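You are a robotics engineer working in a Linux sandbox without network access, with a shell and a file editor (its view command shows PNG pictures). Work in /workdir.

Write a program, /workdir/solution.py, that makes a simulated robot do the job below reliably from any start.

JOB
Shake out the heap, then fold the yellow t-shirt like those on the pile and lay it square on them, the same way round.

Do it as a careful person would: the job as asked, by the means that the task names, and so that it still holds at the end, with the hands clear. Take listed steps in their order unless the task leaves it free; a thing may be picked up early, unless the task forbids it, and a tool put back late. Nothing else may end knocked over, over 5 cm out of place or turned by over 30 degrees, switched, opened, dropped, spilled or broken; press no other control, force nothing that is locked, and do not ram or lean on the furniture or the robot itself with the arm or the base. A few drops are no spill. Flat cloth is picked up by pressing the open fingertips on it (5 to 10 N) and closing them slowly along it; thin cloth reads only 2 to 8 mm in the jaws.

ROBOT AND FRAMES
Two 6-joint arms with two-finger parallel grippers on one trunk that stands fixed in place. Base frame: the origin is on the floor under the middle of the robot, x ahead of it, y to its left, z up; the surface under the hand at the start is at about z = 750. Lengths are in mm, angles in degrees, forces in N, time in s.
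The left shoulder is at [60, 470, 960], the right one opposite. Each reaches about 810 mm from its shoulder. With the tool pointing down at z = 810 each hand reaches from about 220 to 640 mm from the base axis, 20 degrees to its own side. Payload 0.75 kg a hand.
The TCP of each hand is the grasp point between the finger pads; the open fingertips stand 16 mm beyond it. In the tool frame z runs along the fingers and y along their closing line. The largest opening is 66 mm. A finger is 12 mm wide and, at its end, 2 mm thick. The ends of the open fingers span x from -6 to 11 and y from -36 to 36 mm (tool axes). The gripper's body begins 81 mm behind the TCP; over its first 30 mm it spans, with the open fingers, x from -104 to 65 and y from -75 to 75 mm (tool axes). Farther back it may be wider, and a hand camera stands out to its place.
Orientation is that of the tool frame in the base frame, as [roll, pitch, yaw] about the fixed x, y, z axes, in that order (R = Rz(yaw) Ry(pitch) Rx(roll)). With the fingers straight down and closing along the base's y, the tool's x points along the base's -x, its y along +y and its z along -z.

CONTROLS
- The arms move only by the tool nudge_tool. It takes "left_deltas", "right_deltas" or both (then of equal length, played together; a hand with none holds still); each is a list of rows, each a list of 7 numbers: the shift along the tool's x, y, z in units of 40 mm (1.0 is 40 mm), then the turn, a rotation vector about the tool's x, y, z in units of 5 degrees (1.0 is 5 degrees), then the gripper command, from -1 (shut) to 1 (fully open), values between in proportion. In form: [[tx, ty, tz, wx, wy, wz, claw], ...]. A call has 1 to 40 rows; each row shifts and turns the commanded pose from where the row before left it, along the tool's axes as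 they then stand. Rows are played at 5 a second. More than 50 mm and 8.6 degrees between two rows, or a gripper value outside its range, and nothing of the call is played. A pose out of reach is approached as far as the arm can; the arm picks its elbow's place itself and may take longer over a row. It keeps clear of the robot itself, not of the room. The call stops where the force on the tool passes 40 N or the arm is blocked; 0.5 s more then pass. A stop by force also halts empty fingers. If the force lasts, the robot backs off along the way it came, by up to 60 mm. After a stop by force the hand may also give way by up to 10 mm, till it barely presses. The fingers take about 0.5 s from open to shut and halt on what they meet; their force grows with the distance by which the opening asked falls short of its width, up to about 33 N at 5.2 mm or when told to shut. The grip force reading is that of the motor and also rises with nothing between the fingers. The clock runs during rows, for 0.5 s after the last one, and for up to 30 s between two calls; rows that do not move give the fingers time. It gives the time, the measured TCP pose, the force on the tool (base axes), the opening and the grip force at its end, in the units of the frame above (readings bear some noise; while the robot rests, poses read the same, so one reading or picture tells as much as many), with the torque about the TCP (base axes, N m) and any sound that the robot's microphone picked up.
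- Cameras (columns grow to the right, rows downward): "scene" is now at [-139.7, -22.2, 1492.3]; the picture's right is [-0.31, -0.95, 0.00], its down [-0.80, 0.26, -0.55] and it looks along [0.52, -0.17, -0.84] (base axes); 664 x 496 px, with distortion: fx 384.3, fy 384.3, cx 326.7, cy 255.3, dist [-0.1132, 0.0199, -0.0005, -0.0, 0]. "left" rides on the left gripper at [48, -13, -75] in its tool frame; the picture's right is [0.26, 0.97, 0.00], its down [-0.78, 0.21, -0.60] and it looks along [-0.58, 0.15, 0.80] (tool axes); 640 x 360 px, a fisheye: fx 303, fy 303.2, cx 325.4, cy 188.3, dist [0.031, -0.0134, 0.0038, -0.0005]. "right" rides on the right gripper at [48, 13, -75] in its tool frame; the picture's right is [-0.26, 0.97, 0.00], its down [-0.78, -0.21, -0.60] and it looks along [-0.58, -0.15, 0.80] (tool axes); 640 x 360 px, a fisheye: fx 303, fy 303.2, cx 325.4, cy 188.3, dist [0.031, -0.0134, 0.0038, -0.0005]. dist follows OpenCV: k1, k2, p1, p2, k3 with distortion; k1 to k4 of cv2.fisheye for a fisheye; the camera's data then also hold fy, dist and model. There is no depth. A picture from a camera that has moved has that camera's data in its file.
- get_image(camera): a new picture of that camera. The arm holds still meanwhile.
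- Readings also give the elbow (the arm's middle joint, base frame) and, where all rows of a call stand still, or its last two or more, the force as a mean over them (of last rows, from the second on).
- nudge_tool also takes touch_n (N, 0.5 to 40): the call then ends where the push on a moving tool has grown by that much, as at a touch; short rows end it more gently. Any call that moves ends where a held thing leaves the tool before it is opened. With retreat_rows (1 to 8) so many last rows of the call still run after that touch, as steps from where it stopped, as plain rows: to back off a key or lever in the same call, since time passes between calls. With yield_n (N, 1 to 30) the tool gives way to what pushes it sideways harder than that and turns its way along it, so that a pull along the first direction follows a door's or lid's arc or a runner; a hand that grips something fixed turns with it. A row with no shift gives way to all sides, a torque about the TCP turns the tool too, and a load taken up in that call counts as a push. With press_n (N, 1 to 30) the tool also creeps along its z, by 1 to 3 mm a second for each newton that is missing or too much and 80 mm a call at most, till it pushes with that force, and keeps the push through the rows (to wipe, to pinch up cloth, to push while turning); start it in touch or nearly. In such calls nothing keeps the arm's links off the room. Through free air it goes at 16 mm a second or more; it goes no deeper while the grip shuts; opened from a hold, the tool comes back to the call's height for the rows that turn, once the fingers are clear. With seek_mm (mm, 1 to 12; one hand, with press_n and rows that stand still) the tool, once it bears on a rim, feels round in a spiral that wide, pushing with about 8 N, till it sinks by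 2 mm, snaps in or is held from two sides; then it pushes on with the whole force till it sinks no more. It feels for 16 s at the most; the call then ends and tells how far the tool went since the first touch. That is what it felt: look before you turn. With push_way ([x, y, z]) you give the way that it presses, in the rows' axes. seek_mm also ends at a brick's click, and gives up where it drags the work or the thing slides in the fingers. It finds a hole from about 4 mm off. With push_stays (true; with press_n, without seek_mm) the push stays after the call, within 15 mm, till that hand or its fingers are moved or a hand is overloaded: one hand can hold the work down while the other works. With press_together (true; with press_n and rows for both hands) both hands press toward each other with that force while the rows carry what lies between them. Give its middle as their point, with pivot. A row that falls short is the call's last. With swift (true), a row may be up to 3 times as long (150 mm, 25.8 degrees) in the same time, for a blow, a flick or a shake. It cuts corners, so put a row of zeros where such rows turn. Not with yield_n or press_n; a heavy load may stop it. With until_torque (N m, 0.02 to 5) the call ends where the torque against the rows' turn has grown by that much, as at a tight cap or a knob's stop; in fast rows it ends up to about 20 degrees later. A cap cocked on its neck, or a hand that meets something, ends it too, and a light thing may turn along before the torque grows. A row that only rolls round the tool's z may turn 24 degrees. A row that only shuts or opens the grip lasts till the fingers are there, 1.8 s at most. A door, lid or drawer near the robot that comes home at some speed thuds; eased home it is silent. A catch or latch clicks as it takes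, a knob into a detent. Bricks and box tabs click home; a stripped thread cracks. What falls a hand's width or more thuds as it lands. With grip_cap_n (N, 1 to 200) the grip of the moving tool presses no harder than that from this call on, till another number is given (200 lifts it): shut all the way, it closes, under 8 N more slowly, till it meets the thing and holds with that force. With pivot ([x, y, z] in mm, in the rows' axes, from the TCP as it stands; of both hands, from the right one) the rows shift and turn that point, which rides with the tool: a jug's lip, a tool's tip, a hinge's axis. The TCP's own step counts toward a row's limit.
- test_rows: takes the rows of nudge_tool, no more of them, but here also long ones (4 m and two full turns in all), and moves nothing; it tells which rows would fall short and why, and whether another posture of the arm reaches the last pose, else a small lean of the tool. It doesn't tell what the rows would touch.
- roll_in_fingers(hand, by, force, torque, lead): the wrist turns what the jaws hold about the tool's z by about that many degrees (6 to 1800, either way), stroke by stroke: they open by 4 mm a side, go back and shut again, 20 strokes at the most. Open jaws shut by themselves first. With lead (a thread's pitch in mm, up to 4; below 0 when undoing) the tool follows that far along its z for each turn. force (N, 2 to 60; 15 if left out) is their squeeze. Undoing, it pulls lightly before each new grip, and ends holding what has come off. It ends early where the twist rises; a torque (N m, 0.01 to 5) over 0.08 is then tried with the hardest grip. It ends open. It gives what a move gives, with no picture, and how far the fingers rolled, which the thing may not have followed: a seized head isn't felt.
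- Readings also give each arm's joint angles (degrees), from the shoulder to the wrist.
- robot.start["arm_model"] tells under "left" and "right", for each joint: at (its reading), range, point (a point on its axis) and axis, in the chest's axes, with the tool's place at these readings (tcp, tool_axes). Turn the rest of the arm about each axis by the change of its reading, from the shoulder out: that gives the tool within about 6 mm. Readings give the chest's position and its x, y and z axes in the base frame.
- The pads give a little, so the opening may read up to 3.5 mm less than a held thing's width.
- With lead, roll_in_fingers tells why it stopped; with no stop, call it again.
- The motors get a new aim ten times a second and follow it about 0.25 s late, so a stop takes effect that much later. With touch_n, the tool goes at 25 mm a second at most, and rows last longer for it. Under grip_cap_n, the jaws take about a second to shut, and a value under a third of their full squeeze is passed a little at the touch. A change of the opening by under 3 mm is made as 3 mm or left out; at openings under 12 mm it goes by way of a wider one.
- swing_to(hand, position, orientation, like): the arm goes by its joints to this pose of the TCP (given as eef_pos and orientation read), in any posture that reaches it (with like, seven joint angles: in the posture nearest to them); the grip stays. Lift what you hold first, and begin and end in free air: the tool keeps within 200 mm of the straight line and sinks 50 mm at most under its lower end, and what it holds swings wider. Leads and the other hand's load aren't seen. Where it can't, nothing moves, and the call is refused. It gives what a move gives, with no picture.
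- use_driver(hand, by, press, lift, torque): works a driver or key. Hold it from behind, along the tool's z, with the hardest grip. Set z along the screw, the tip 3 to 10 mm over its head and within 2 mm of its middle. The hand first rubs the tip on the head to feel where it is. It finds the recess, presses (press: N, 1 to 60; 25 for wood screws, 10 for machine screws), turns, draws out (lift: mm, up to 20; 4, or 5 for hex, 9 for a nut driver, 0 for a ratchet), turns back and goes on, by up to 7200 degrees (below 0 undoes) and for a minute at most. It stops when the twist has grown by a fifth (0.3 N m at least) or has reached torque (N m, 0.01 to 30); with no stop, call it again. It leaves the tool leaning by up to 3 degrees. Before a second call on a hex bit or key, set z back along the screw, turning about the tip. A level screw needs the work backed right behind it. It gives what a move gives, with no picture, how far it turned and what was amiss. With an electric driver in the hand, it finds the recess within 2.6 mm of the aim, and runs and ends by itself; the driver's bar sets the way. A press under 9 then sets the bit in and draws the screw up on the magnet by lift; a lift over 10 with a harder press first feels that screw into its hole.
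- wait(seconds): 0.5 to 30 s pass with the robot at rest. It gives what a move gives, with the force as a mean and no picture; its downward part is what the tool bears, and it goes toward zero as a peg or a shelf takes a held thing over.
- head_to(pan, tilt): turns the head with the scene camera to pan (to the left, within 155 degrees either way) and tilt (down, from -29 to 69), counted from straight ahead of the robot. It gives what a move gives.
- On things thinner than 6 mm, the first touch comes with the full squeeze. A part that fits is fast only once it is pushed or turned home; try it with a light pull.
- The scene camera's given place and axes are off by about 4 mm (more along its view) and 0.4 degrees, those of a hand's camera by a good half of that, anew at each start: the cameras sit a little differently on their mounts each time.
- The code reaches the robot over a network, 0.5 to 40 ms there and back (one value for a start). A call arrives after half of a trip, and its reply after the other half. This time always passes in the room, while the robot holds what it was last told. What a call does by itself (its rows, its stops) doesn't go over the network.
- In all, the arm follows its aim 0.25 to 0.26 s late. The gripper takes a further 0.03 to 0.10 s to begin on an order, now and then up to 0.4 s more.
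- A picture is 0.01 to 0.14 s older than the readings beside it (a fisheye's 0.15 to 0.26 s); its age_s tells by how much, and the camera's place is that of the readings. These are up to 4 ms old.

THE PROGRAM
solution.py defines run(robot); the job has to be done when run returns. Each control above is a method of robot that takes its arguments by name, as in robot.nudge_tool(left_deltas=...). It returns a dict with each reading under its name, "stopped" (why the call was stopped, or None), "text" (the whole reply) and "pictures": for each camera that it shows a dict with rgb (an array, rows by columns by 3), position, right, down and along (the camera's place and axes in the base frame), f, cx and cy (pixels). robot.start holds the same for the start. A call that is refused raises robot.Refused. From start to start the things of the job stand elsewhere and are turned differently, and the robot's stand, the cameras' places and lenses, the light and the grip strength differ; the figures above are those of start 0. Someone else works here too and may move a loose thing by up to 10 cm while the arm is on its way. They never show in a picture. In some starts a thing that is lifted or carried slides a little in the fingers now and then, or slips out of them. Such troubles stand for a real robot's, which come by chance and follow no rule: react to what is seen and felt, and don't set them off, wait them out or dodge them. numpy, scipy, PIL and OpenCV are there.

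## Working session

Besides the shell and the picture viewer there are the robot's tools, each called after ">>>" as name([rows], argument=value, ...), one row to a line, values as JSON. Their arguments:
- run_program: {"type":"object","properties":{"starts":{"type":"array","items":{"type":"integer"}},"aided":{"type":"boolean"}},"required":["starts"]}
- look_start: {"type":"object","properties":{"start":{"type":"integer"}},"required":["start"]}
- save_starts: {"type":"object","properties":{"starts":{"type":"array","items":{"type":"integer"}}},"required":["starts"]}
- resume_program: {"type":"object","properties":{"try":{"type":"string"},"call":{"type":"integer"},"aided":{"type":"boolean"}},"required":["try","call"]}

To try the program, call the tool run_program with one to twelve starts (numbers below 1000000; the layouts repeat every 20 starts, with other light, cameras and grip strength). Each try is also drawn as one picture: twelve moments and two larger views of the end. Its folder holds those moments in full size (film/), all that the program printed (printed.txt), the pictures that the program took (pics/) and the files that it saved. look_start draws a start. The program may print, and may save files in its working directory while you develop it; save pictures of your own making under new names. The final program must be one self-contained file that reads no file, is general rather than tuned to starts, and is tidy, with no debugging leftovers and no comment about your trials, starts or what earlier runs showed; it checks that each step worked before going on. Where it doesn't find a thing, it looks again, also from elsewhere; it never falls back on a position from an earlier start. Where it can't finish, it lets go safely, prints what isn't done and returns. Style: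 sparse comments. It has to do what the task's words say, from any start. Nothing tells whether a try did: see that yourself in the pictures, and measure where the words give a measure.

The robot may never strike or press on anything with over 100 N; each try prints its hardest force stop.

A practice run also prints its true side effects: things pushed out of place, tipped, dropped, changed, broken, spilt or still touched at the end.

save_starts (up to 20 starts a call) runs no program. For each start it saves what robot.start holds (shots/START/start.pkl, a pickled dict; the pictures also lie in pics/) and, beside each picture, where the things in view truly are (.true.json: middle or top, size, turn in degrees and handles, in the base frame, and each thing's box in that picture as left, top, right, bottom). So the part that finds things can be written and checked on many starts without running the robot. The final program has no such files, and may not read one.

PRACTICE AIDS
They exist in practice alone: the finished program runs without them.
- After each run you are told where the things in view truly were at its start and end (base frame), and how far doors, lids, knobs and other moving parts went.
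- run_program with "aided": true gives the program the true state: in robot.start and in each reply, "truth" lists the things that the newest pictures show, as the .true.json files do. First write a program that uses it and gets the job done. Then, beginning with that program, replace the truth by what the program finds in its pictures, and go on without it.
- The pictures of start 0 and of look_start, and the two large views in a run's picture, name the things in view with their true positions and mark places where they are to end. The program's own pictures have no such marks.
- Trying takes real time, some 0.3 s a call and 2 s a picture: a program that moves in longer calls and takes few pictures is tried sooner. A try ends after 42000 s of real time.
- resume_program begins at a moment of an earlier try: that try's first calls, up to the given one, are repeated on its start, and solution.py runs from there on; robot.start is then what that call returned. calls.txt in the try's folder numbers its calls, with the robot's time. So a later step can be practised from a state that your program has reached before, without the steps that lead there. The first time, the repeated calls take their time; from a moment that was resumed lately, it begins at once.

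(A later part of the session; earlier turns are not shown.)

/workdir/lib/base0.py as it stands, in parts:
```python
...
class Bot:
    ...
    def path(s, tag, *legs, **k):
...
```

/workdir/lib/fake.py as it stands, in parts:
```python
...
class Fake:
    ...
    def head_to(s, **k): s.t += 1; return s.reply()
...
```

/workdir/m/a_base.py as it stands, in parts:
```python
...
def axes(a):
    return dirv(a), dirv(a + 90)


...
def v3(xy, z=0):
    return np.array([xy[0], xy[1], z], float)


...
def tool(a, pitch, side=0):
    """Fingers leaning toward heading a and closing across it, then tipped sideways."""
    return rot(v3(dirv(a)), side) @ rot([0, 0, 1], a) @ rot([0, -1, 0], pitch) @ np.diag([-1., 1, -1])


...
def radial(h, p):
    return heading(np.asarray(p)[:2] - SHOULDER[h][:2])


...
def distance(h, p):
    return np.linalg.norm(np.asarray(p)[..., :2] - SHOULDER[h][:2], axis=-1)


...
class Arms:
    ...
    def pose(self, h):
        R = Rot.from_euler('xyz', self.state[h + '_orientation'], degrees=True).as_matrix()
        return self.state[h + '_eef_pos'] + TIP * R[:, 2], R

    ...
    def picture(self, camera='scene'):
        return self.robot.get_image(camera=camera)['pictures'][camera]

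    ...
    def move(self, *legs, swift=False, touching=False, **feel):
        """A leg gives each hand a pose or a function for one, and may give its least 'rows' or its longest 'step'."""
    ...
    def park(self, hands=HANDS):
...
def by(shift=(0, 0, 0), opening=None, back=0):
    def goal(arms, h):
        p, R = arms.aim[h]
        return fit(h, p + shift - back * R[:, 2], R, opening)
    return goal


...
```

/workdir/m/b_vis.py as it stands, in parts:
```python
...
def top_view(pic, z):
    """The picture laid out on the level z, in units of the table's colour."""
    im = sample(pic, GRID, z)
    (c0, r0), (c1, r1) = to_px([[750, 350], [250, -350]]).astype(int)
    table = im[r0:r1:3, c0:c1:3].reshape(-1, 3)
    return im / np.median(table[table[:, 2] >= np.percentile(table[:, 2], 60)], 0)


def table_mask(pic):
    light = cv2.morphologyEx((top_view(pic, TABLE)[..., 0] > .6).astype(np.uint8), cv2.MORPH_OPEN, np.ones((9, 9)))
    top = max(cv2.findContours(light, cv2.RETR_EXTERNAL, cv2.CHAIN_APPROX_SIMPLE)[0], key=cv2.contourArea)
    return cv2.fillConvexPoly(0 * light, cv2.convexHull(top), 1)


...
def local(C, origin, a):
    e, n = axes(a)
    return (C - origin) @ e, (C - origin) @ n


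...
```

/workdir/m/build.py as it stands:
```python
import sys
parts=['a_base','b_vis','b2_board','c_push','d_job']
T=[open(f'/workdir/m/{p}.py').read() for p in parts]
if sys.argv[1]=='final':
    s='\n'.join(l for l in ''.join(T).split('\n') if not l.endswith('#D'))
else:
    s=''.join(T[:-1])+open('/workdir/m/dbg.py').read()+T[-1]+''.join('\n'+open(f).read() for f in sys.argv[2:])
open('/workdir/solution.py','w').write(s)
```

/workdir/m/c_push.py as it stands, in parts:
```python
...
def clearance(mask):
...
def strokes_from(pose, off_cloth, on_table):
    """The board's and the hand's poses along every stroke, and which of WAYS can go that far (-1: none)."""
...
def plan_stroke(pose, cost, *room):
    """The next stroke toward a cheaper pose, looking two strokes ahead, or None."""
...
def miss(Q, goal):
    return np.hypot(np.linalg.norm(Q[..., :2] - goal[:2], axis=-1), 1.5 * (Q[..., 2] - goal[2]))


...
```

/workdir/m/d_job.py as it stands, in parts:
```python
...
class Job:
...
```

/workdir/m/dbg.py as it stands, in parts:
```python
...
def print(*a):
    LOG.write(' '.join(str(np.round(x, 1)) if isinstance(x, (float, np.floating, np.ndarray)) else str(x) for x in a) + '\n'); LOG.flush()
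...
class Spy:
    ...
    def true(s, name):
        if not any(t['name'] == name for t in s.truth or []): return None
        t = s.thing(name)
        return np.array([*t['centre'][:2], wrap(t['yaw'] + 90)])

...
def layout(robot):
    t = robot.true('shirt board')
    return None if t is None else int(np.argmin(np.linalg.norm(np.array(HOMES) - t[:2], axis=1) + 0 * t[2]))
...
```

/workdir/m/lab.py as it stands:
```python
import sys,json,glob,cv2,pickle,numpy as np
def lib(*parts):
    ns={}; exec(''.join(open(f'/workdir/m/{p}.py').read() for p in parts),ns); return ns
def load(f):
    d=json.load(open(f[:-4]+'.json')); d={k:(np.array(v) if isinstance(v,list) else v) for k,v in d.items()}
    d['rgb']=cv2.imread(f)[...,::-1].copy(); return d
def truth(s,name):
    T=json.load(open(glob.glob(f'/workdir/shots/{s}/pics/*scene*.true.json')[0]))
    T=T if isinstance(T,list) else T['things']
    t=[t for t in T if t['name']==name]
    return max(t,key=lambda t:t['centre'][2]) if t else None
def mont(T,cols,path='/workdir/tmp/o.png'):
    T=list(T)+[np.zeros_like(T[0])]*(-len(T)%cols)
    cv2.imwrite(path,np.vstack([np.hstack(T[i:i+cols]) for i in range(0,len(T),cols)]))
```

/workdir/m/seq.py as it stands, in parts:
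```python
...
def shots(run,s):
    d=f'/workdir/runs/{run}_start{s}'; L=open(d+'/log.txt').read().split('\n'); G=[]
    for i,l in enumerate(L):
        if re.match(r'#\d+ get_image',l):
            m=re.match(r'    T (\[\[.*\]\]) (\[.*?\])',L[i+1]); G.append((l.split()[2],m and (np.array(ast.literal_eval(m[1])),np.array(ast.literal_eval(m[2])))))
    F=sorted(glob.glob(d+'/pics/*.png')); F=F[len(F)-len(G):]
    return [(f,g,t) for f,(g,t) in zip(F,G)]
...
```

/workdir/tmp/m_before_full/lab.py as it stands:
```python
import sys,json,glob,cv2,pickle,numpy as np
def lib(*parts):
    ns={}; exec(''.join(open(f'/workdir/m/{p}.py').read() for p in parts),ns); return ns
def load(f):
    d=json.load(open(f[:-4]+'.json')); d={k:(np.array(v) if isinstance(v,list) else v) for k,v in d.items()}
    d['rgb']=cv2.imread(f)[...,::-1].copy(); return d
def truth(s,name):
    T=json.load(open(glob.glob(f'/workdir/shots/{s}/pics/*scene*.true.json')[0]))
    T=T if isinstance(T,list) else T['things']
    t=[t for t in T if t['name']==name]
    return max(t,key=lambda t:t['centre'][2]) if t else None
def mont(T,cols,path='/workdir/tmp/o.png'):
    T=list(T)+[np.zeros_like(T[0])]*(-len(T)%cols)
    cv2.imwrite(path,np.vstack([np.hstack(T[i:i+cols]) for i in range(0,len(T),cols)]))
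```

View /workdir/tmp/o.png

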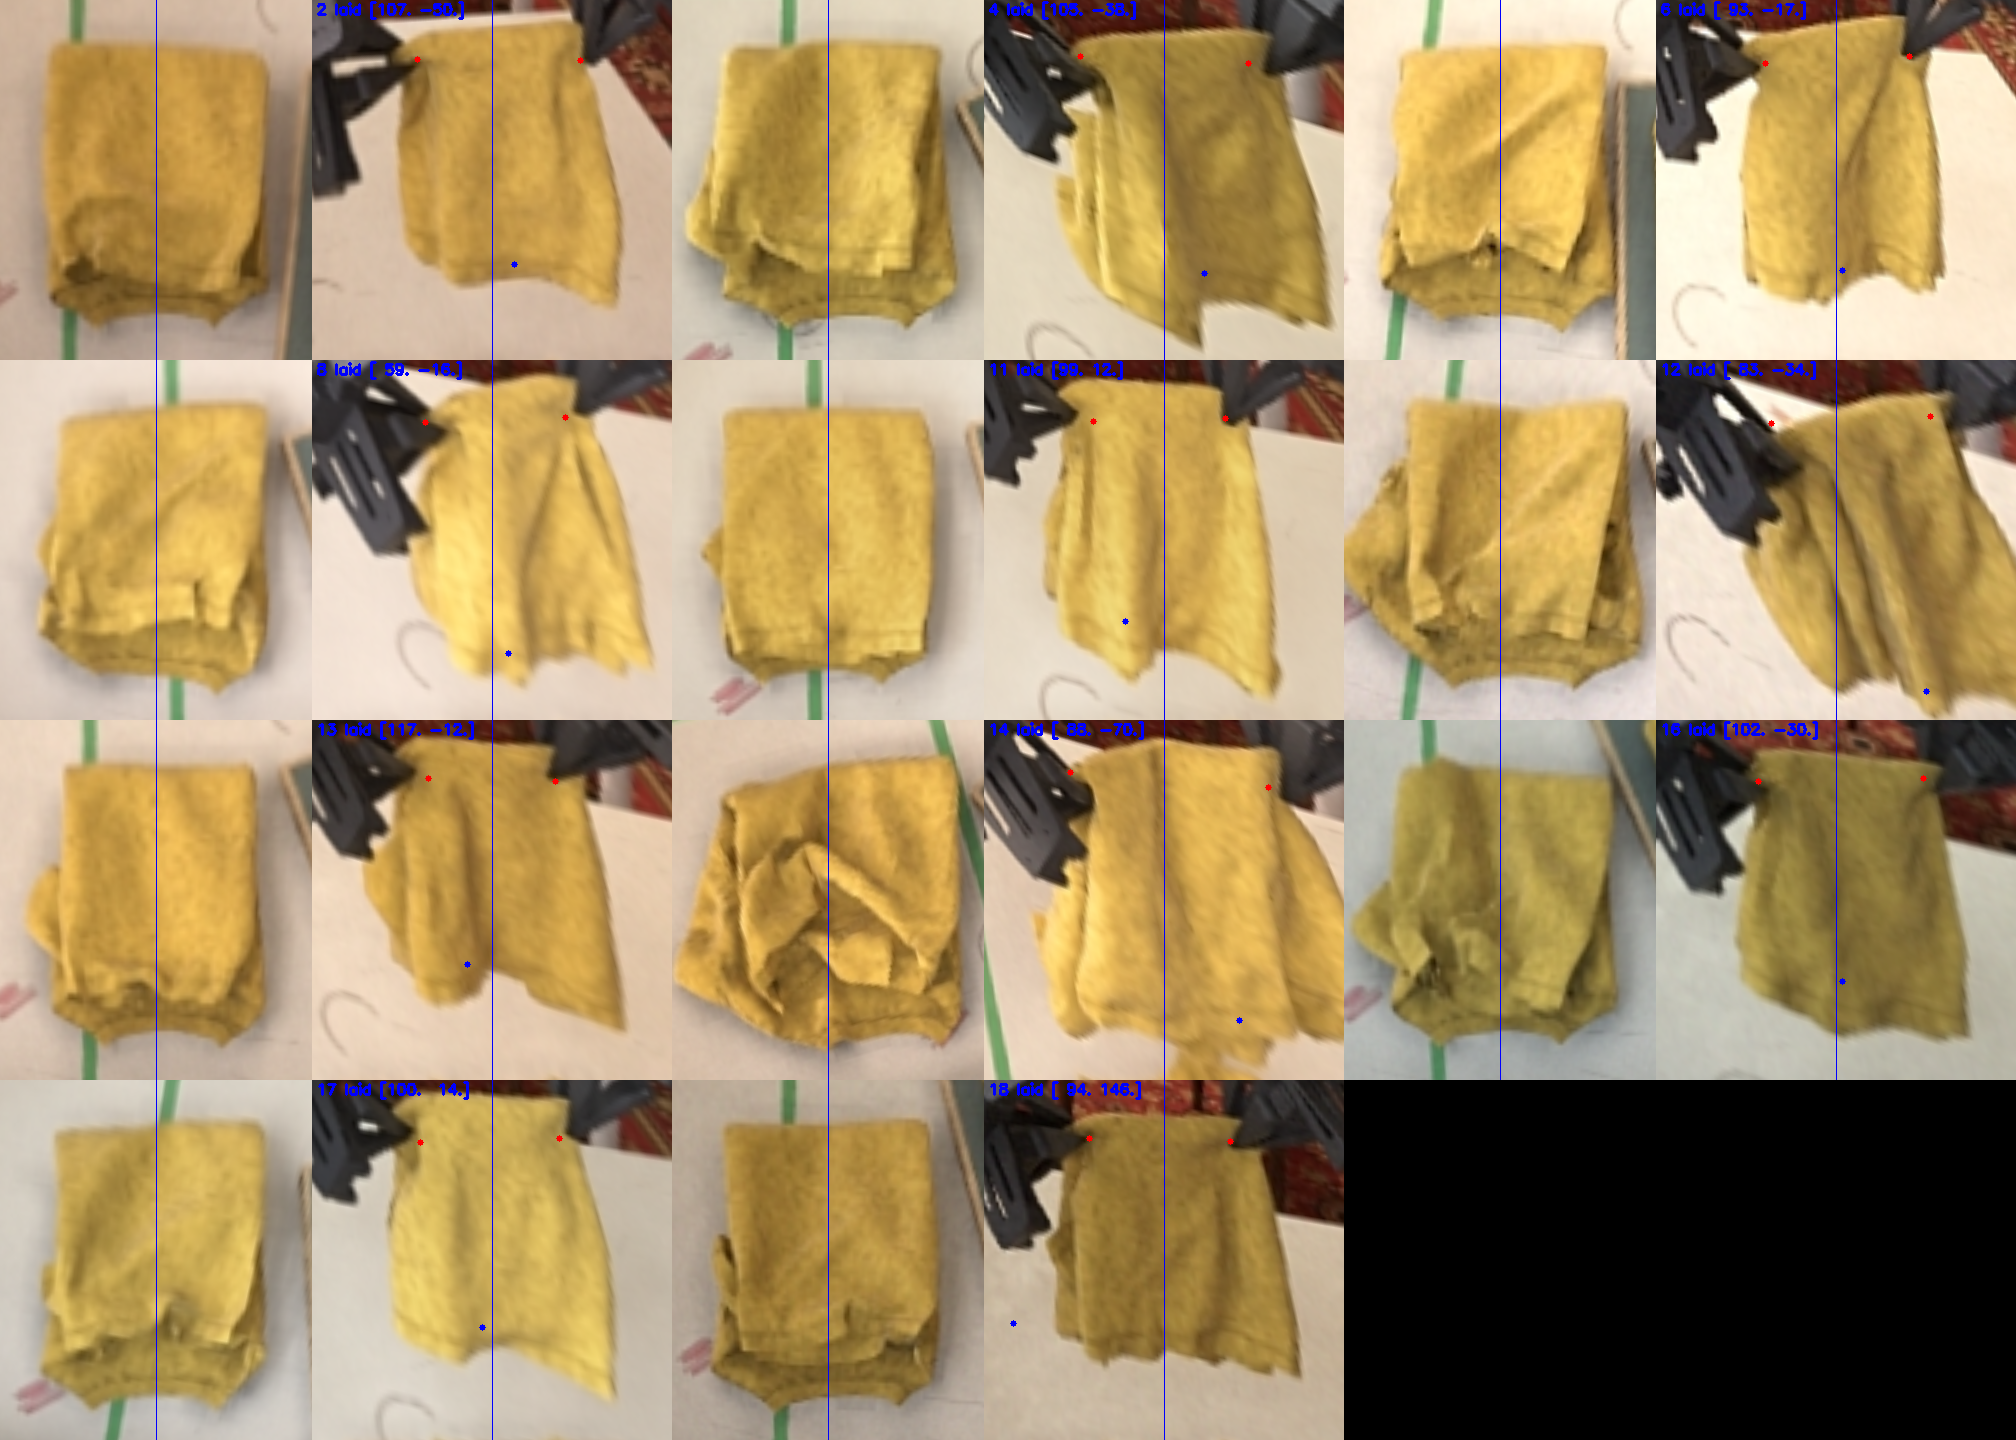

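```bash
cd /workdir && cat > m/r_push.py <<'E'
def run(robot):
    robot = Spy(robot)
    job = Job(robot); arms = job.arms; s = layout(robot)
    robot.head_to(pan=0, tilt=50); arms.park()
    k0 = {7: 0, 9: 1, 14: 2, 17: 3, 19: 0, 0: 1, 3: 2, 11: 3, 5: 0, 2: 1, 12: 2, 1: 3}[s]
    for k in range(k0, k0 + 2):
        press, step = [(1, 8), (3, 14), (3, 8), (1, 14)][k % 4]
        arms.picture(); b = robot.true('shirt board'); p0 = robot.true('folded t-shirt')
        e, n = axes(b[2]); K = b[:2] - 130 * e - 20 * n * np.sign(b[2])
        def at(d, z, step=25): return {'right': (v3(K + d * e, z), tool(b[2], 0), 66), 'step': 46 if z > 770 else step}
        def here(): return (arms.pose('right')[0][:2] - K) @ e, (arms.pose('right')[0][:2] - K) @ n, arms.pose('right')[0][2]
        def tell(tag): print('  P', tag, np.round(here()), 'F', np.round(local(np.array(arms.state['right_contact_force'][:2]), 0, b[2])), np.round(arms.state['right_contact_force'][2]), (arms.state['stopped'] or '')[:90])
        print('METHOD', press, step, 'dist', distance('right', K), 'off', b[2] - radial('right', K))
        arms.move(at(-24, 930), at(-24, 790), {}, at(-24, 753), touching=True); tell('down')
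        arms.move(at(60, 753, step), {}, touching=True, press_n=press); tell('press')
        arms.adrift.add('right')
        arms.move({'right': by(v3(-20 * e, 8))}, {'right': by((0, 0, 170))}); arms.park()
        arms.picture(); print('  MOVED', np.round((robot.true('shirt board') - b)[:2] @ e), np.round((robot.true('folded t-shirt') - p0)[:2] @ e))
E
python3 m/build.py dev m/r_push.py
```

```text
(no output)
```

>>> run_program(starts=[7,9,14,17,19,0,3,11,5,2,12,1], aided=true)

```text
start 7: the program ran to its end; ended at 20 s after 18 calls; force stops 2, the hardest at 48 N; side effects: none; picture: runs/035_start7/film.png
truly, at the start (base frame, mm): t-shirt middle [362.0, -95.0, 780.0], its own corners (two of the hem, then the upper outer ends) [[336.0, -97.0, 762.0], [355.0, -112.0, 751.0], [397.0, -195.0, 751.0], [362.0, 9.0, 766.0]], the middle of its top edge [417.0, -89.0, 752.0], 22% lying open; folded t-shirt middle [371.0, -383.0, 793.0], turned -73.0 degrees; folded t-shirt middle [373.0, -379.0, 772.0], turned -74.0 degrees; shirt board middle [371.0, -382.0, 756.0], turned -74.0 degrees
truly, at the end (base frame, mm): t-shirt middle [362.0, -95.0, 780.0], its own corners (two of the hem, then the upper outer ends) [[336.0, -97.0, 762.0], [355.0, -112.0, 751.0], [397.0, -195.0, 751.0], [362.0, 9.0, 766.0]], the middle of its top edge [417.0, -89.0, 752.0], 22% lying open; folded t-shirt middle [379.0, -383.0, 793.0], turned -74.0 degrees; folded t-shirt middle [375.0, -378.0, 772.0], turned -74.0 degrees; shirt board middle [371.0, -382.0, 756.0], turned -74.0 degrees

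start 9: the program ran to its end; ended at 21 s after 16 calls; force stops 1, the hardest at 51 N; side effects: pile board was pushed out of place; picture: runs/035_start9/film.png
truly, at the start (base frame, mm): t-shirt middle [445.0, -23.0, 780.0], its own corners (two of the hem, then the upper outer ends) [[419.0, -27.0, 762.0], [439.0, -40.0, 751.0], [488.0, -120.0, 751.0], [436.0, 81.0, 766.0]], the middle of its top edge [499.0, -13.0, 752.0], 22% lying open; folded t-shirt middle [382.0, -354.0, 793.0], turned -94.0 degrees; folded t-shirt middle [384.0, -356.0, 772.0], turned -95.0 degrees; shirt board middle [382.0, -352.0, 756.0], turned -94.0 degrees
truly, at the end (base frame, mm): t-shirt middle [445.0, -23.0, 780.0], its own corners (two of the hem, then the upper outer ends) [[419.0, -27.0, 762.0], [439.0, -40.0, 751.0], [488.0, -120.0, 751.0], [436.0, 81.0, 766.0]], the middle of its top edge [499.0, -13.0, 752.0], 22% lying open; folded t-shirt middle [443.0, -374.0, 793.0], turned -100.0 degrees; folded t-shirt middle [444.0, -379.0, 772.0], turned -101.0 degrees; shirt board middle [444.0, -373.0, 756.0], turned -100.0 degrees

start 14: the program ran to its end; ended at 19 s after 16 calls; force stops 2, the hardest at 48 N; side effects: none; picture: runs/035_start14/film.png
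truly, at the start (base frame, mm): t-shirt middle [444.0, -133.0, 780.0], its own corners (two of the hem, then the upper outer ends) [[420.0, -144.0, 762.0], [443.0, -152.0, 751.0], [511.0, -215.0, 751.0], [408.0, -36.0, 766.0]], the middle of its top edge [493.0, -109.0, 752.0], 22% lying open; folded t-shirt middle [383.0, -439.0, 793.0], turned -80.0 degrees; folded t-shirt middle [386.0, -432.0, 772.0], turned -81.0 degrees; shirt board middle [382.0, -438.0, 756.0], turned -80.0 degrees
truly, at the end (base frame, mm): t-shirt middle [444.0, -133.0, 780.0], its own corners (two of the hem, then the upper outer ends) [[420.0, -144.0, 762.0], [443.0, -152.0, 751.0], [511.0, -215.0, 751.0], [408.0, -36.0, 766.0]], the middle of its top edge [493.0, -109.0, 752.0], 22% lying open; folded t-shirt middle [391.0, -439.0, 793.0], turned -81.0 degrees; folded t-shirt middle [388.0, -431.0, 772.0], turned -81.0 degrees; shirt board middle [382.0, -437.0, 756.0], turned -80.0 degrees

start 17: the program ran to its end; ended at 20 s after 16 calls; force stops 1, the hardest at 49 N; side effects: pile board was pushed out of place; picture: runs/035_start17/film.png
truly, at the start (base frame, mm): t-shirt middle [382.0, 61.0, 780.0], its own corners (two of the hem, then the upper outer ends) [[360.0, 46.0, 762.0], [384.0, 42.0, 751.0], [462.0, -10.0, 751.0], [331.0, 151.0, 766.0]], the middle of its top edge [427.0, 92.0, 752.0], 22% lying open; folded t-shirt middle [408.0, -328.0, 793.0], turned -86.0 degrees; folded t-shirt middle [412.0, -325.0, 772.0], turned -88.0 degrees; shirt board middle [407.0, -327.0, 756.0], turned -87.0 degrees
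truly, at the end (base frame, mm): t-shirt middle [382.0, 61.0, 780.0], its own corners (two of the hem, then the upper outer ends) [[360.0, 46.0, 762.0], [384.0, 42.0, 751.0], [462.0, -10.0, 751.0], [331.0, 151.0, 766.0]], the middle of its top edge [427.0, 92.0, 752.0], 22% lying open; folded t-shirt middle [475.0, -332.0, 793.0], turned -90.0 degrees; folded t-shirt middle [475.0, -330.0, 772.0], turned -91.0 degrees; shirt board middle [473.0, -330.0, 756.0], turned -90.0 degrees

start 19: the program ran to its end; ended at 20 s after 16 calls; force stops 1, the hardest at 54 N; side effects: pile board was pushed out of place; picture: runs/035_start19/film.png
truly, at the start (base frame, mm): t-shirt middle [450.0, -186.0, 780.0], its own corners (two of the hem, then the upper outer ends) [[423.0, -186.0, 762.0], [441.0, -203.0, 751.0], [472.0, -290.0, 751.0], [462.0, -83.0, 766.0]], the middle of its top edge [504.0, -188.0, 752.0], 22% lying open; folded t-shirt middle [401.0, -467.0, 793.0], turned -90.0 degrees; folded t-shirt middle [403.0, -467.0, 772.0], turned -91.0 degrees; shirt board middle [401.0, -466.0, 756.0], turned -91.0 degrees
truly, at the end (base frame, mm): t-shirt middle [450.0, -186.0, 780.0], its own corners (two of the hem, then the upper outer ends) [[423.0, -186.0, 762.0], [441.0, -203.0, 751.0], [472.0, -290.0, 751.0], [462.0, -83.0, 766.0]], the middle of its top edge [504.0, -188.0, 752.0], 22% lying open; folded t-shirt middle [455.0, -474.0, 793.0], turned -95.0 degrees; folded t-shirt middle [456.0, -477.0, 772.0], turned -96.0 degrees; shirt board middle [454.0, -473.0, 756.0], turned -95.0 degrees

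start 0: the program ran to its end; ended at 20 s after 16 calls; force stops 1, the hardest at 44 N; side effects: pile board was pushed out of place; picture: runs/035_start0/film.png
truly, at the start (base frame, mm): t-shirt middle [338.0, -33.0, 780.0], its own corners (two of the hem, then the upper outer ends) [[312.0, -38.0, 762.0], [333.0, -50.0, 751.0], [383.0, -129.0, 751.0], [327.0, 71.0, 766.0]], the middle of its top edge [391.0, -21.0, 752.0], 22% lying open; folded t-shirt middle [400.0, -419.0, 793.0], turned -99.0 degrees; folded t-shirt middle [401.0, -425.0, 772.0], turned -100.0 degrees; shirt board middle [400.0, -417.0, 756.0], turned -99.0 degrees
truly, at the end (base frame, mm): t-shirt middle [338.0, -33.0, 780.0], its own corners (two of the hem, then the upper outer ends) [[312.0, -38.0, 762.0], [333.0, -50.0, 751.0], [383.0, -129.0, 751.0], [327.0, 71.0, 766.0]], the middle of its top edge [391.0, -21.0, 752.0], 22% lying open; folded t-shirt middle [485.0, -431.0, 793.0], turned -98.0 degrees; folded t-shirt middle [486.0, -437.0, 772.0], turned -100.0 degrees; shirt board middle [486.0, -430.0, 756.0], turned -99.0 degrees

start 3: the program ran to its end; ended at 19 s after 16 calls; force stops 1, the hardest at 44 N; side effects: pile board was pushed out of place; picture: runs/035_start3/film.png
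truly, at the start (base frame, mm): t-shirt middle [410.0, -9.0, 780.0], its own corners (two of the hem, then the upper outer ends) [[392.0, -28.0, 762.0], [416.0, -27.0, 751.0], [502.0, -63.0, 751.0], [343.0, 70.0, 766.0]], the middle of its top edge [448.0, 31.0, 752.0], 21% lying open; folded t-shirt middle [420.0, -435.0, 793.0], turned -60.0 degrees; folded t-shirt middle [420.0, -437.0, 772.0], turned -62.0 degrees; shirt board middle [419.0, -434.0, 756.0], turned -61.0 degrees
truly, at the end (base frame, mm): t-shirt middle [410.0, -9.0, 780.0], its own corners (two of the hem, then the upper outer ends) [[392.0, -28.0, 762.0], [416.0, -27.0, 751.0], [502.0, -63.0, 751.0], [343.0, 70.0, 766.0]], the middle of its top edge [448.0, 31.0, 752.0], 21% lying open; folded t-shirt middle [474.0, -408.0, 793.0], turned -62.0 degrees; folded t-shirt middle [474.0, -410.0, 772.0], turned -63.0 degrees; shirt board middle [473.0, -407.0, 756.0], turned -62.0 degrees

start 11: the program ran to its end; ended at 19 s after 16 calls; force stops 1, the hardest at 54 N; side effects: none; picture: runs/035_start11/film.png
truly, at the start (base frame, mm): t-shirt middle [330.0, 48.0, 780.0], its own corners (two of the hem, then the upper outer ends) [[306.0, 37.0, 762.0], [329.0, 30.0, 751.0], [395.0, -36.0, 751.0], [296.0, 146.0, 766.0]], the middle of its top edge [380.0, 71.0, 752.0], 22% lying open; folded t-shirt middle [424.0, -392.0, 793.0], turned -80.0 degrees; folded t-shirt middle [427.0, -385.0, 772.0], turned -81.0 degrees; shirt board middle [423.0, -391.0, 756.0], turned -80.0 degrees
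truly, at the end (base frame, mm): t-shirt middle [330.0, 48.0, 780.0], its own corners (two of the hem, then the upper outer ends) [[306.0, 37.0, 762.0], [329.0, 30.0, 751.0], [395.0, -36.0, 751.0], [296.0, 146.0, 766.0]], the middle of its top edge [380.0, 71.0, 752.0], 22% lying open; folded t-shirt middle [473.0, -387.0, 793.0], turned -81.0 degrees; folded t-shirt middle [475.0, -379.0, 772.0], turned -82.0 degrees; shirt board middle [471.0, -385.0, 756.0], turned -81.0 degrees

start 5: the program ran to its end; ended at 21 s after 16 calls; force stops 1, the hardest at 49 N; side effects: pile board was pushed out of place; picture: runs/035_start5/film.png
truly, at the start (base frame, mm): t-shirt middle [483.0, 81.0, 780.0], its own corners (two of the hem, then the upper outer ends) [[458.0, 71.0, 762.0], [481.0, 63.0, 751.0], [546.0, -4.0, 751.0], [451.0, 180.0, 766.0]], the middle of its top edge [533.0, 103.0, 752.0], 22% lying open; folded t-shirt middle [436.0, -307.0, 793.0], turned -93.0 degrees; folded t-shirt middle [437.0, -309.0, 772.0], turned -94.0 degrees; shirt board middle [435.0, -306.0, 756.0], turned -93.0 degrees
truly, at the end (base frame, mm): t-shirt middle [483.0, 81.0, 780.0], its own corners (two of the hem, then the upper outer ends) [[458.0, 71.0, 762.0], [481.0, 63.0, 751.0], [546.0, -4.0, 751.0], [451.0, 180.0, 766.0]], the middle of its top edge [533.0, 103.0, 752.0], 22% lying open; folded t-shirt middle [488.0, -306.0, 793.0], turned -91.0 degrees; folded t-shirt middle [490.0, -306.0, 772.0], turned -93.0 degrees; shirt board middle [488.0, -304.0, 756.0], turned -92.0 degrees

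start 2: the program ran to its end; ended at 22 s after 16 calls; force stops 0; side effects: pile board was pushed out of place; picture: runs/035_start2/film.png
truly, at the start (base frame, mm): t-shirt middle [489.0, 43.0, 780.0], its own corners (two of the hem, then the upper outer ends) [[464.0, 37.0, 762.0], [485.0, 25.0, 751.0], [540.0, -51.0, 751.0], [473.0, 146.0, 766.0]], the middle of its top edge [543.0, 57.0, 752.0], 22% lying open; folded t-shirt middle [426.0, -332.0, 793.0], turned -120.0 degrees; folded t-shirt middle [426.0, -328.0, 772.0], turned -122.0 degrees; shirt board middle [427.0, -331.0, 756.0], turned -121.0 degrees
truly, at the end (base frame, mm): t-shirt middle [489.0, 43.0, 780.0], its own corners (two of the hem, then the upper outer ends) [[464.0, 37.0, 762.0], [485.0, 25.0, 751.0], [540.0, -51.0, 751.0], [473.0, 146.0, 766.0]], the middle of its top edge [543.0, 57.0, 752.0], 22% lying open; folded t-shirt middle [515.0, -388.0, 793.0], turned -121.0 degrees; folded t-shirt middle [514.0, -383.0, 772.0], turned -122.0 degrees; shirt board middle [516.0, -387.0, 756.0], turned -121.0 degrees

start 12: the program crashed; ended at 21 s after 16 calls; force stops 0; side effects: pile board was pushed out of place; picture: runs/035_start12/film.png
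truly, at the start (base frame, mm): t-shirt middle [497.0, 61.0, 780.0], its own corners (two of the hem, then the upper outer ends) [[472.0, 55.0, 762.0], [493.0, 43.0, 751.0], [548.0, -33.0, 751.0], [481.0, 164.0, 766.0]], the middle of its top edge [551.0, 75.0, 752.0], 22% lying open; folded t-shirt middle [419.0, -235.0, 793.0], turned -62.0 degrees; folded t-shirt middle [419.0, -237.0, 772.0], turned -63.0 degrees; shirt board middle [418.0, -234.0, 756.0], turned -63.0 degrees
truly, at the end (base frame, mm): t-shirt middle [499.0, 63.0, 780.0], its own corners (two of the hem, then the upper outer ends) [[472.0, 55.0, 762.0], [493.0, 43.0, 751.0], [570.0, -21.0, 754.0], [481.0, 164.0, 766.0]], the middle of its top edge [550.0, 75.0, 752.0], 22% lying open
Traceback (most recent call last):
  File "solution.py", line 1081, in run
    arms.picture(); print('  MOVED', np.round((robot.true('shirt board') - b)[:2] @ e), np.round((robot.true('folded t-shirt') - p0)[:2] @ e))
                                               ~~~~~~~~~~~~~~~~~~~~~~~~~~^~~
TypeError: unsupported operand type(s) for -: 'NoneType' and 'float'

start 1: the program ran to its end; ended at 19 s after 16 calls; force stops 1, the hardest at 46 N; side effects: pile board was pushed out of place; picture: runs/035_start1/film.png
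truly, at the start (base frame, mm): t-shirt middle [488.0, -6.0, 780.0], its own corners (two of the hem, then the upper outer ends) [[462.0, -9.0, 762.0], [482.0, -23.0, 751.0], [527.0, -105.0, 751.0], [484.0, 98.0, 766.0]], the middle of its top edge [542.0, 2.0, 752.0], 22% lying open; folded t-shirt middle [458.0, -376.0, 793.0], turned -65.0 degrees; folded t-shirt middle [459.0, -378.0, 772.0], turned -66.0 degrees; shirt board middle [457.0, -375.0, 756.0], turned -65.0 degrees
truly, at the end (base frame, mm): t-shirt middle [488.0, -6.0, 780.0], its own corners (two of the hem, then the upper outer ends) [[462.0, -9.0, 762.0], [482.0, -23.0, 751.0], [527.0, -105.0, 751.0], [484.0, 98.0, 766.0]], the middle of its top edge [542.0, 2.0, 752.0], 22% lying open; folded t-shirt middle [511.0, -336.0, 793.0], turned -58.0 degrees; folded t-shirt middle [510.0, -338.0, 772.0], turned -60.0 degrees; shirt board middle [510.0, -335.0, 756.0], turned -59.0 degrees
```

```bash
cd /workdir; for s in 7 9 14 17 19 0 3 11 5 2 12 1; do grep -E "METHOD|  P |MOVED" runs/035_start$s/log.txt | cut -c1-110 | tr -d '\n' | sed "s/METHOD/\n$s M/g"; done; echo; grep -h TEXT runs/035_start14/log.txt | sort | uniq -c | head
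```

```text
7 M 1 8 dist 194.4 off 6.2  P down [-19.   3. 782.] F [ 1. -1.] 3.0   P press [  9.   3. 762.] F [ 3. -1.] 3.0 stopped in row 9 (right hand): the force on the tool passed its lim  MOVED 0.0 7.0
7 M 3 14 dist 194.4 off 6.2  P down [-23.   0. 785.] F [ 1. -2.] 3.0   P press [ 10.   0. 762.] F [ 1. -1.] 4.0 stopped in row 6 (right hand): the force on the tool passed its lim  MOVED 0.0 1.0
9 M 3 14 dist 243.2 off -41.2  P down [-17.   4. 758.] F [ 2. -0.] 4.0   P press [ -0.   3. 754.] F [3. 3.] -5.0 stopped in row 5 (right hand): the force on the tool passed its limi  MOVED 15.0 15.0
9 M 3 8 dist 257.0 off -41.3  P down [-24.   1. 753.] F [1. 1.] 4.0   P press [ 48.  -1. 756.] F [-7. -0.] -2.0   MOVED 49.0 48.0
14 M 3 8 dist 197.7 off 13.0  P down [-19.   3. 758.] F [2. 0.] 3.0   P press [ -4.   4. 754.] F [ 3. -1.] 2.0 stopped in row 7 (right hand): the force on the tool passed its lim  MOVED 0.0 0.0
14 M 1 14 dist 197.7 off 12.7  P down [-23.  -0. 774.] F [ 2. -1.] 3.0   P press [  9.   0. 762.] F [ 0. -0.] 4.0 stopped in row 6 (right hand): the force on the tool passed its lim  MOVED 0.0 8.0
17 M 1 14 dist 247.2 off -25.0  P down [-19.   4. 757.] F [2. 0.] 4.0   P press [ -1.   2. 752.] F [4. 1.] -5.0 stopped in row 5 (right hand): the force on the tool passed its limi  MOVED 15.0 16.0
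17 M 1 8 dist 261.2 off -25.0  P down [-24.  -2. 753.] F [ 1. -0.] 3.0   P press [ 48.  -0. 757.] F [-11.  -2.] 5.0   MOVED 51.0 51.0
19 M 1 8 dist 213.0 off -8.1  P down [-19.   2. 757.] F [ 1. -0.] 3.0   P press [ 51.   3. 761.] F [-9.  1.] 3.0   MOVED 53.0 54.0
19 M 3 14 dist 267.7 off -11.1  P down [-24.  -1. 754.] F [ 1. -1.] 4.0   P press [-21.  -2. 751.] F [2. 0.] 3.0 stopped in row 4 (right hand): the force on the tool passed its limit  MOVED 0.0 0.0
0 M 3 14 dist 234.0 off -32.4  P down [-22.   7. 755.] F [-0.  2.] 3.0   P press [ 19.   4. 750.] F [8. 1.] -1.0 stopped in row 7 (right hand): the force on the tool passed its limi  MOVED 37.0 37.0
0 M 3 8 dist 267.0 off -28.5  P down [-26.  -1. 752.] F [1. 1.] 4.0   P press [ 47.  -3. 759.] F [-10.  -2.] 5.0   MOVED 50.0 49.0
3 M 3 8 dist 258.9 off 38.9  P down [-16.   0. 755.] F [ 0. -1.] 3.0   P press [ 57.   3. 757.] F [-7.  2.] 1.0   MOVED 60.0 60.0
3 M 1 14 dist 308.0 off 30.9  P down [-28.   1. 752.] F [ 2. -1.] 3.0   P press [-26.   1. 752.] F [ 2. -1.] 5.0 stopped in row 4 (right hand): the force on the tool passed its lim  MOVED 0.0 0.0
11 M 1 14 dist 241.3 off 1.2  P down [-19.   3. 757.] F [1. 1.] 3.0   P press [ -3.   3. 755.] F [ 1. -1.] 6.0 stopped in row 5 (right hand): the force on the tool passed its lim  MOVED 0.0 0.0
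11 M 1 8 dist 241.3 off 1.2  P down [-24.  -1. 753.] F [1. 0.] 3.0   P press [ 47.  -1. 760.] F [-8. -1.] -1.0   MOVED 48.0 49.0
5 M 1 8 dist 311.5 off -40.8  P down [-20.   4. 756.] F [0. 2.] 3.0   P press [ 49.   4. 756.] F [-13.  -3.] 8.0   MOVED 53.0 52.0
5 M 3 14 dist 354.4 off -34.5  P down [-24.  -2. 753.] F [ 1. -0.] 3.0   P press [-23.  -1. 752.] F [ 1. -0.] 5.0 stopped in row 4 (right hand): the force on the tool passed its lim  MOVED 0.0 0.0
2 M 3 14 dist 347.1 off -71.0  P down [-23.   5. 758.] F [-0.  2.] 3.0   P press [ 48.   2. 754.] F [-8. -7.] 3.0   MOVED 51.0 51.0
2 M 3 8 dist 367.8 off -63.6  P down [-23.  -3. 751.] F [1. 2.] 3.0   P press [ 49.  -6. 751.] F [-7. -6.] 1.0   MOVED 55.0 54.0
12 M 3 8 dist 297.4 off -5.4  P down [-17.   1. 758.] F [ 2. -1.] 3.0   P press [ 51.   5. 758.] F [-17.  -0.] 11.0   MOVED 51.0 51.0
12 M 1 14 dist 348.8 off -2.9  P down [-24.  -1. 753.] F [ 2. -1.] 2.0   P press [ 47.   2. 755.] F [-16.  -1.] 7.0 
1 M 1 14 dist 288.5 off 20.6  P down [-20.  -1. 758.] F [ 2. -1.] 2.0   P press [ -1.   1. 753.] F [ 7. -2.] -4.0 stopped in row 5 (right hand): the force on the tool passed its li  MOVED 21.0 20.0
1 M 1 8 dist 309.7 off 21.4  P down [-27.  -0. 751.] F [1. 0.] 3.0   P press [ 44.  -1. 759.] F [-12.   1.] 2.0   MOVED 44.0 45.0
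      1     TEXT right hand out of reach, approached as far as the arm can: row 10 (row 10: the arm would meet the robot's body; short by 18.0 mm and 0.0 degrees)
      1     TEXT stopped in row 6 (right hand): the force on the tool passed its limit at 48 N (the readings are from after the stop); the commanded pose is now the measured one
      1     TEXT stopped in row 7 (right hand): the force on the tool passed its limit at 40 N (the readings are from after the stop); the commanded pose is now the measured one
      5     TEXT stops so far: 1, the hardest at 40 N
      4     TEXT stops so far: 2, the hardest at 48 N
```

```bash
cd /workdir && cat > m/t_back.py <<'E'
import sys; sys.path.insert(0,'/workdir/m')
from seq import *
n=lib('a_base','b_vis','b2_board','c_push'); globals().update(n)
S=[q for q in shots('034','18') if 'push_back' in q[1]]
T=[]
for q,b in zip(S,([503,-192,16.],[536,-317,16.5])):
    pic=load(q[0]); m=table_mask(pic); im=(top_view(pic,750)*200).clip(0,255).astype(np.uint8)[...,::-1].copy(); im[m==0]//=2; T.append(im)
    home=np.array([510,-325,-17.5]); room=clearance(np.zeros_like(m)),clearance(1-m); b=np.array(b)
    Q,K,way=strokes_from(b,*room); print((way>=0).sum(1).reshape(4,11))
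    p=plan_stroke(b,lambda Q:miss(Q,home),*room); print(p and (p[0][0],p[0][-1],p[1:]))
mont(T,2)
E
python3 m/t_back.py; cat m/t_plan.py
```

```text
[[22 24 27 28 28 28 28 26 23 19 16]
 [ 0  2  8 16 25 28 28 28 28 28 28]
 [ 0  0  0  0  0  0  0  0  0  0  0]
 [18 17 16 16 17 17  3  2  1  0  0]]
(array([469.9235173 , -76.64859649, 286.        ]), array([ 505.75637356, -201.61261696,  286.        ]), ('right', 0))
[[20 24 27 28 28 28 28 28 27 23 20]
 [ 0  1 23 26 28 28 28 28 28 28 28]
 [ 0  0  0  0  0  0  0  0  0  0  0]
 [ 3  3  4  4  4  4  5  5  5  0  0]]
None
import sys,time; sys.path.insert(0,'/workdir/m')
from lab import *
globals().update(lib('a_base','b_vis','b2_board','c_push','d_job'))
import types
ns=lib('a_base','b_vis','b2_board','c_push','d_job'); ns['print']=lambda *a:None
def poly(P):
    return cv2.fillPoly(np.zeros(GRID.shape[:2],np.uint8),[to_px(P).astype(np.int32)],1)
rng=np.random.default_rng(int(sys.argv[1]) if len(sys.argv)>1 else 0)
for s in range(20):
    if s==10: continue
    t=truth(s,'shirt board'); b=np.array([*t['centre'][:2],wrap(t['yaw']+90)]); hp=np.array(truth(s,'t-shirt')['centre'][:2])
    nap=truth(s,'napkin')
    c=sorted(glob.glob(f'/workdir/runs/*_start{s}/pics/00[1-4]_scene.png')) or glob.glob(f'/workdir/shots/{s}/pics/*scene.png')
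    tm=table_mask(load(c[-1])); edge=YS[np.where(tm[to_px([500,0])[1].astype(int)])[0].max()]
    table=poly(np.array([[215,edge],[215,edge+1200],[920,edge+1200],[920,edge]]))
    st={'b':b.copy(),'mask':poly(hp+np.array([105*dirv(a) for a in range(0,360,20)])),'log':[]}
    job=ns['Job'].__new__(ns['Job']); job.pushed=False; job.home=b.copy(); job.arms=None; job.pic=None
    def survey(th): job.board=st['b'].copy(); job.mask=st['mask']
    job.survey=survey; ns['table_mask']=lambda p:table
    def stroke(arms,K,h,p):
        b=st['b']; d=K[-1,2]-K[0,2]; st['b']=np.r_[K[-1,:2]+turned(b[:2]-K[0,:2],d)+rng.normal(0,6,2),b[2]+d*.93+rng.normal(0,2)]
        st['log'].append('%s%d>%s'%(h[0],p,','.join('%d'%x for x in st['b'])))
    ns['stroke']=stroke; t0=time.time()
    ok=job.make_room(); st['log'].append('ROOM' if ok else 'NOROOM')
    st['mask']=poly(corners(np.array([398,rng.uniform(-12,14),rng.uniform(0,8)]),116,97))
    try:
        job.bring_near(); st['log'].append('DOCK %d'%stretch_of_left(st['b'])); st['mask']=0*table
        job.push_back(); st['log'].append('HOME %d'%miss(st['b'],b))
    except ns['Trouble'] as e: st['log'].append('!!! '+str(e))
    print(s,b.round(),int(edge),' '.join(st['log']),'%.0fs'%(time.time()-t0))
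```

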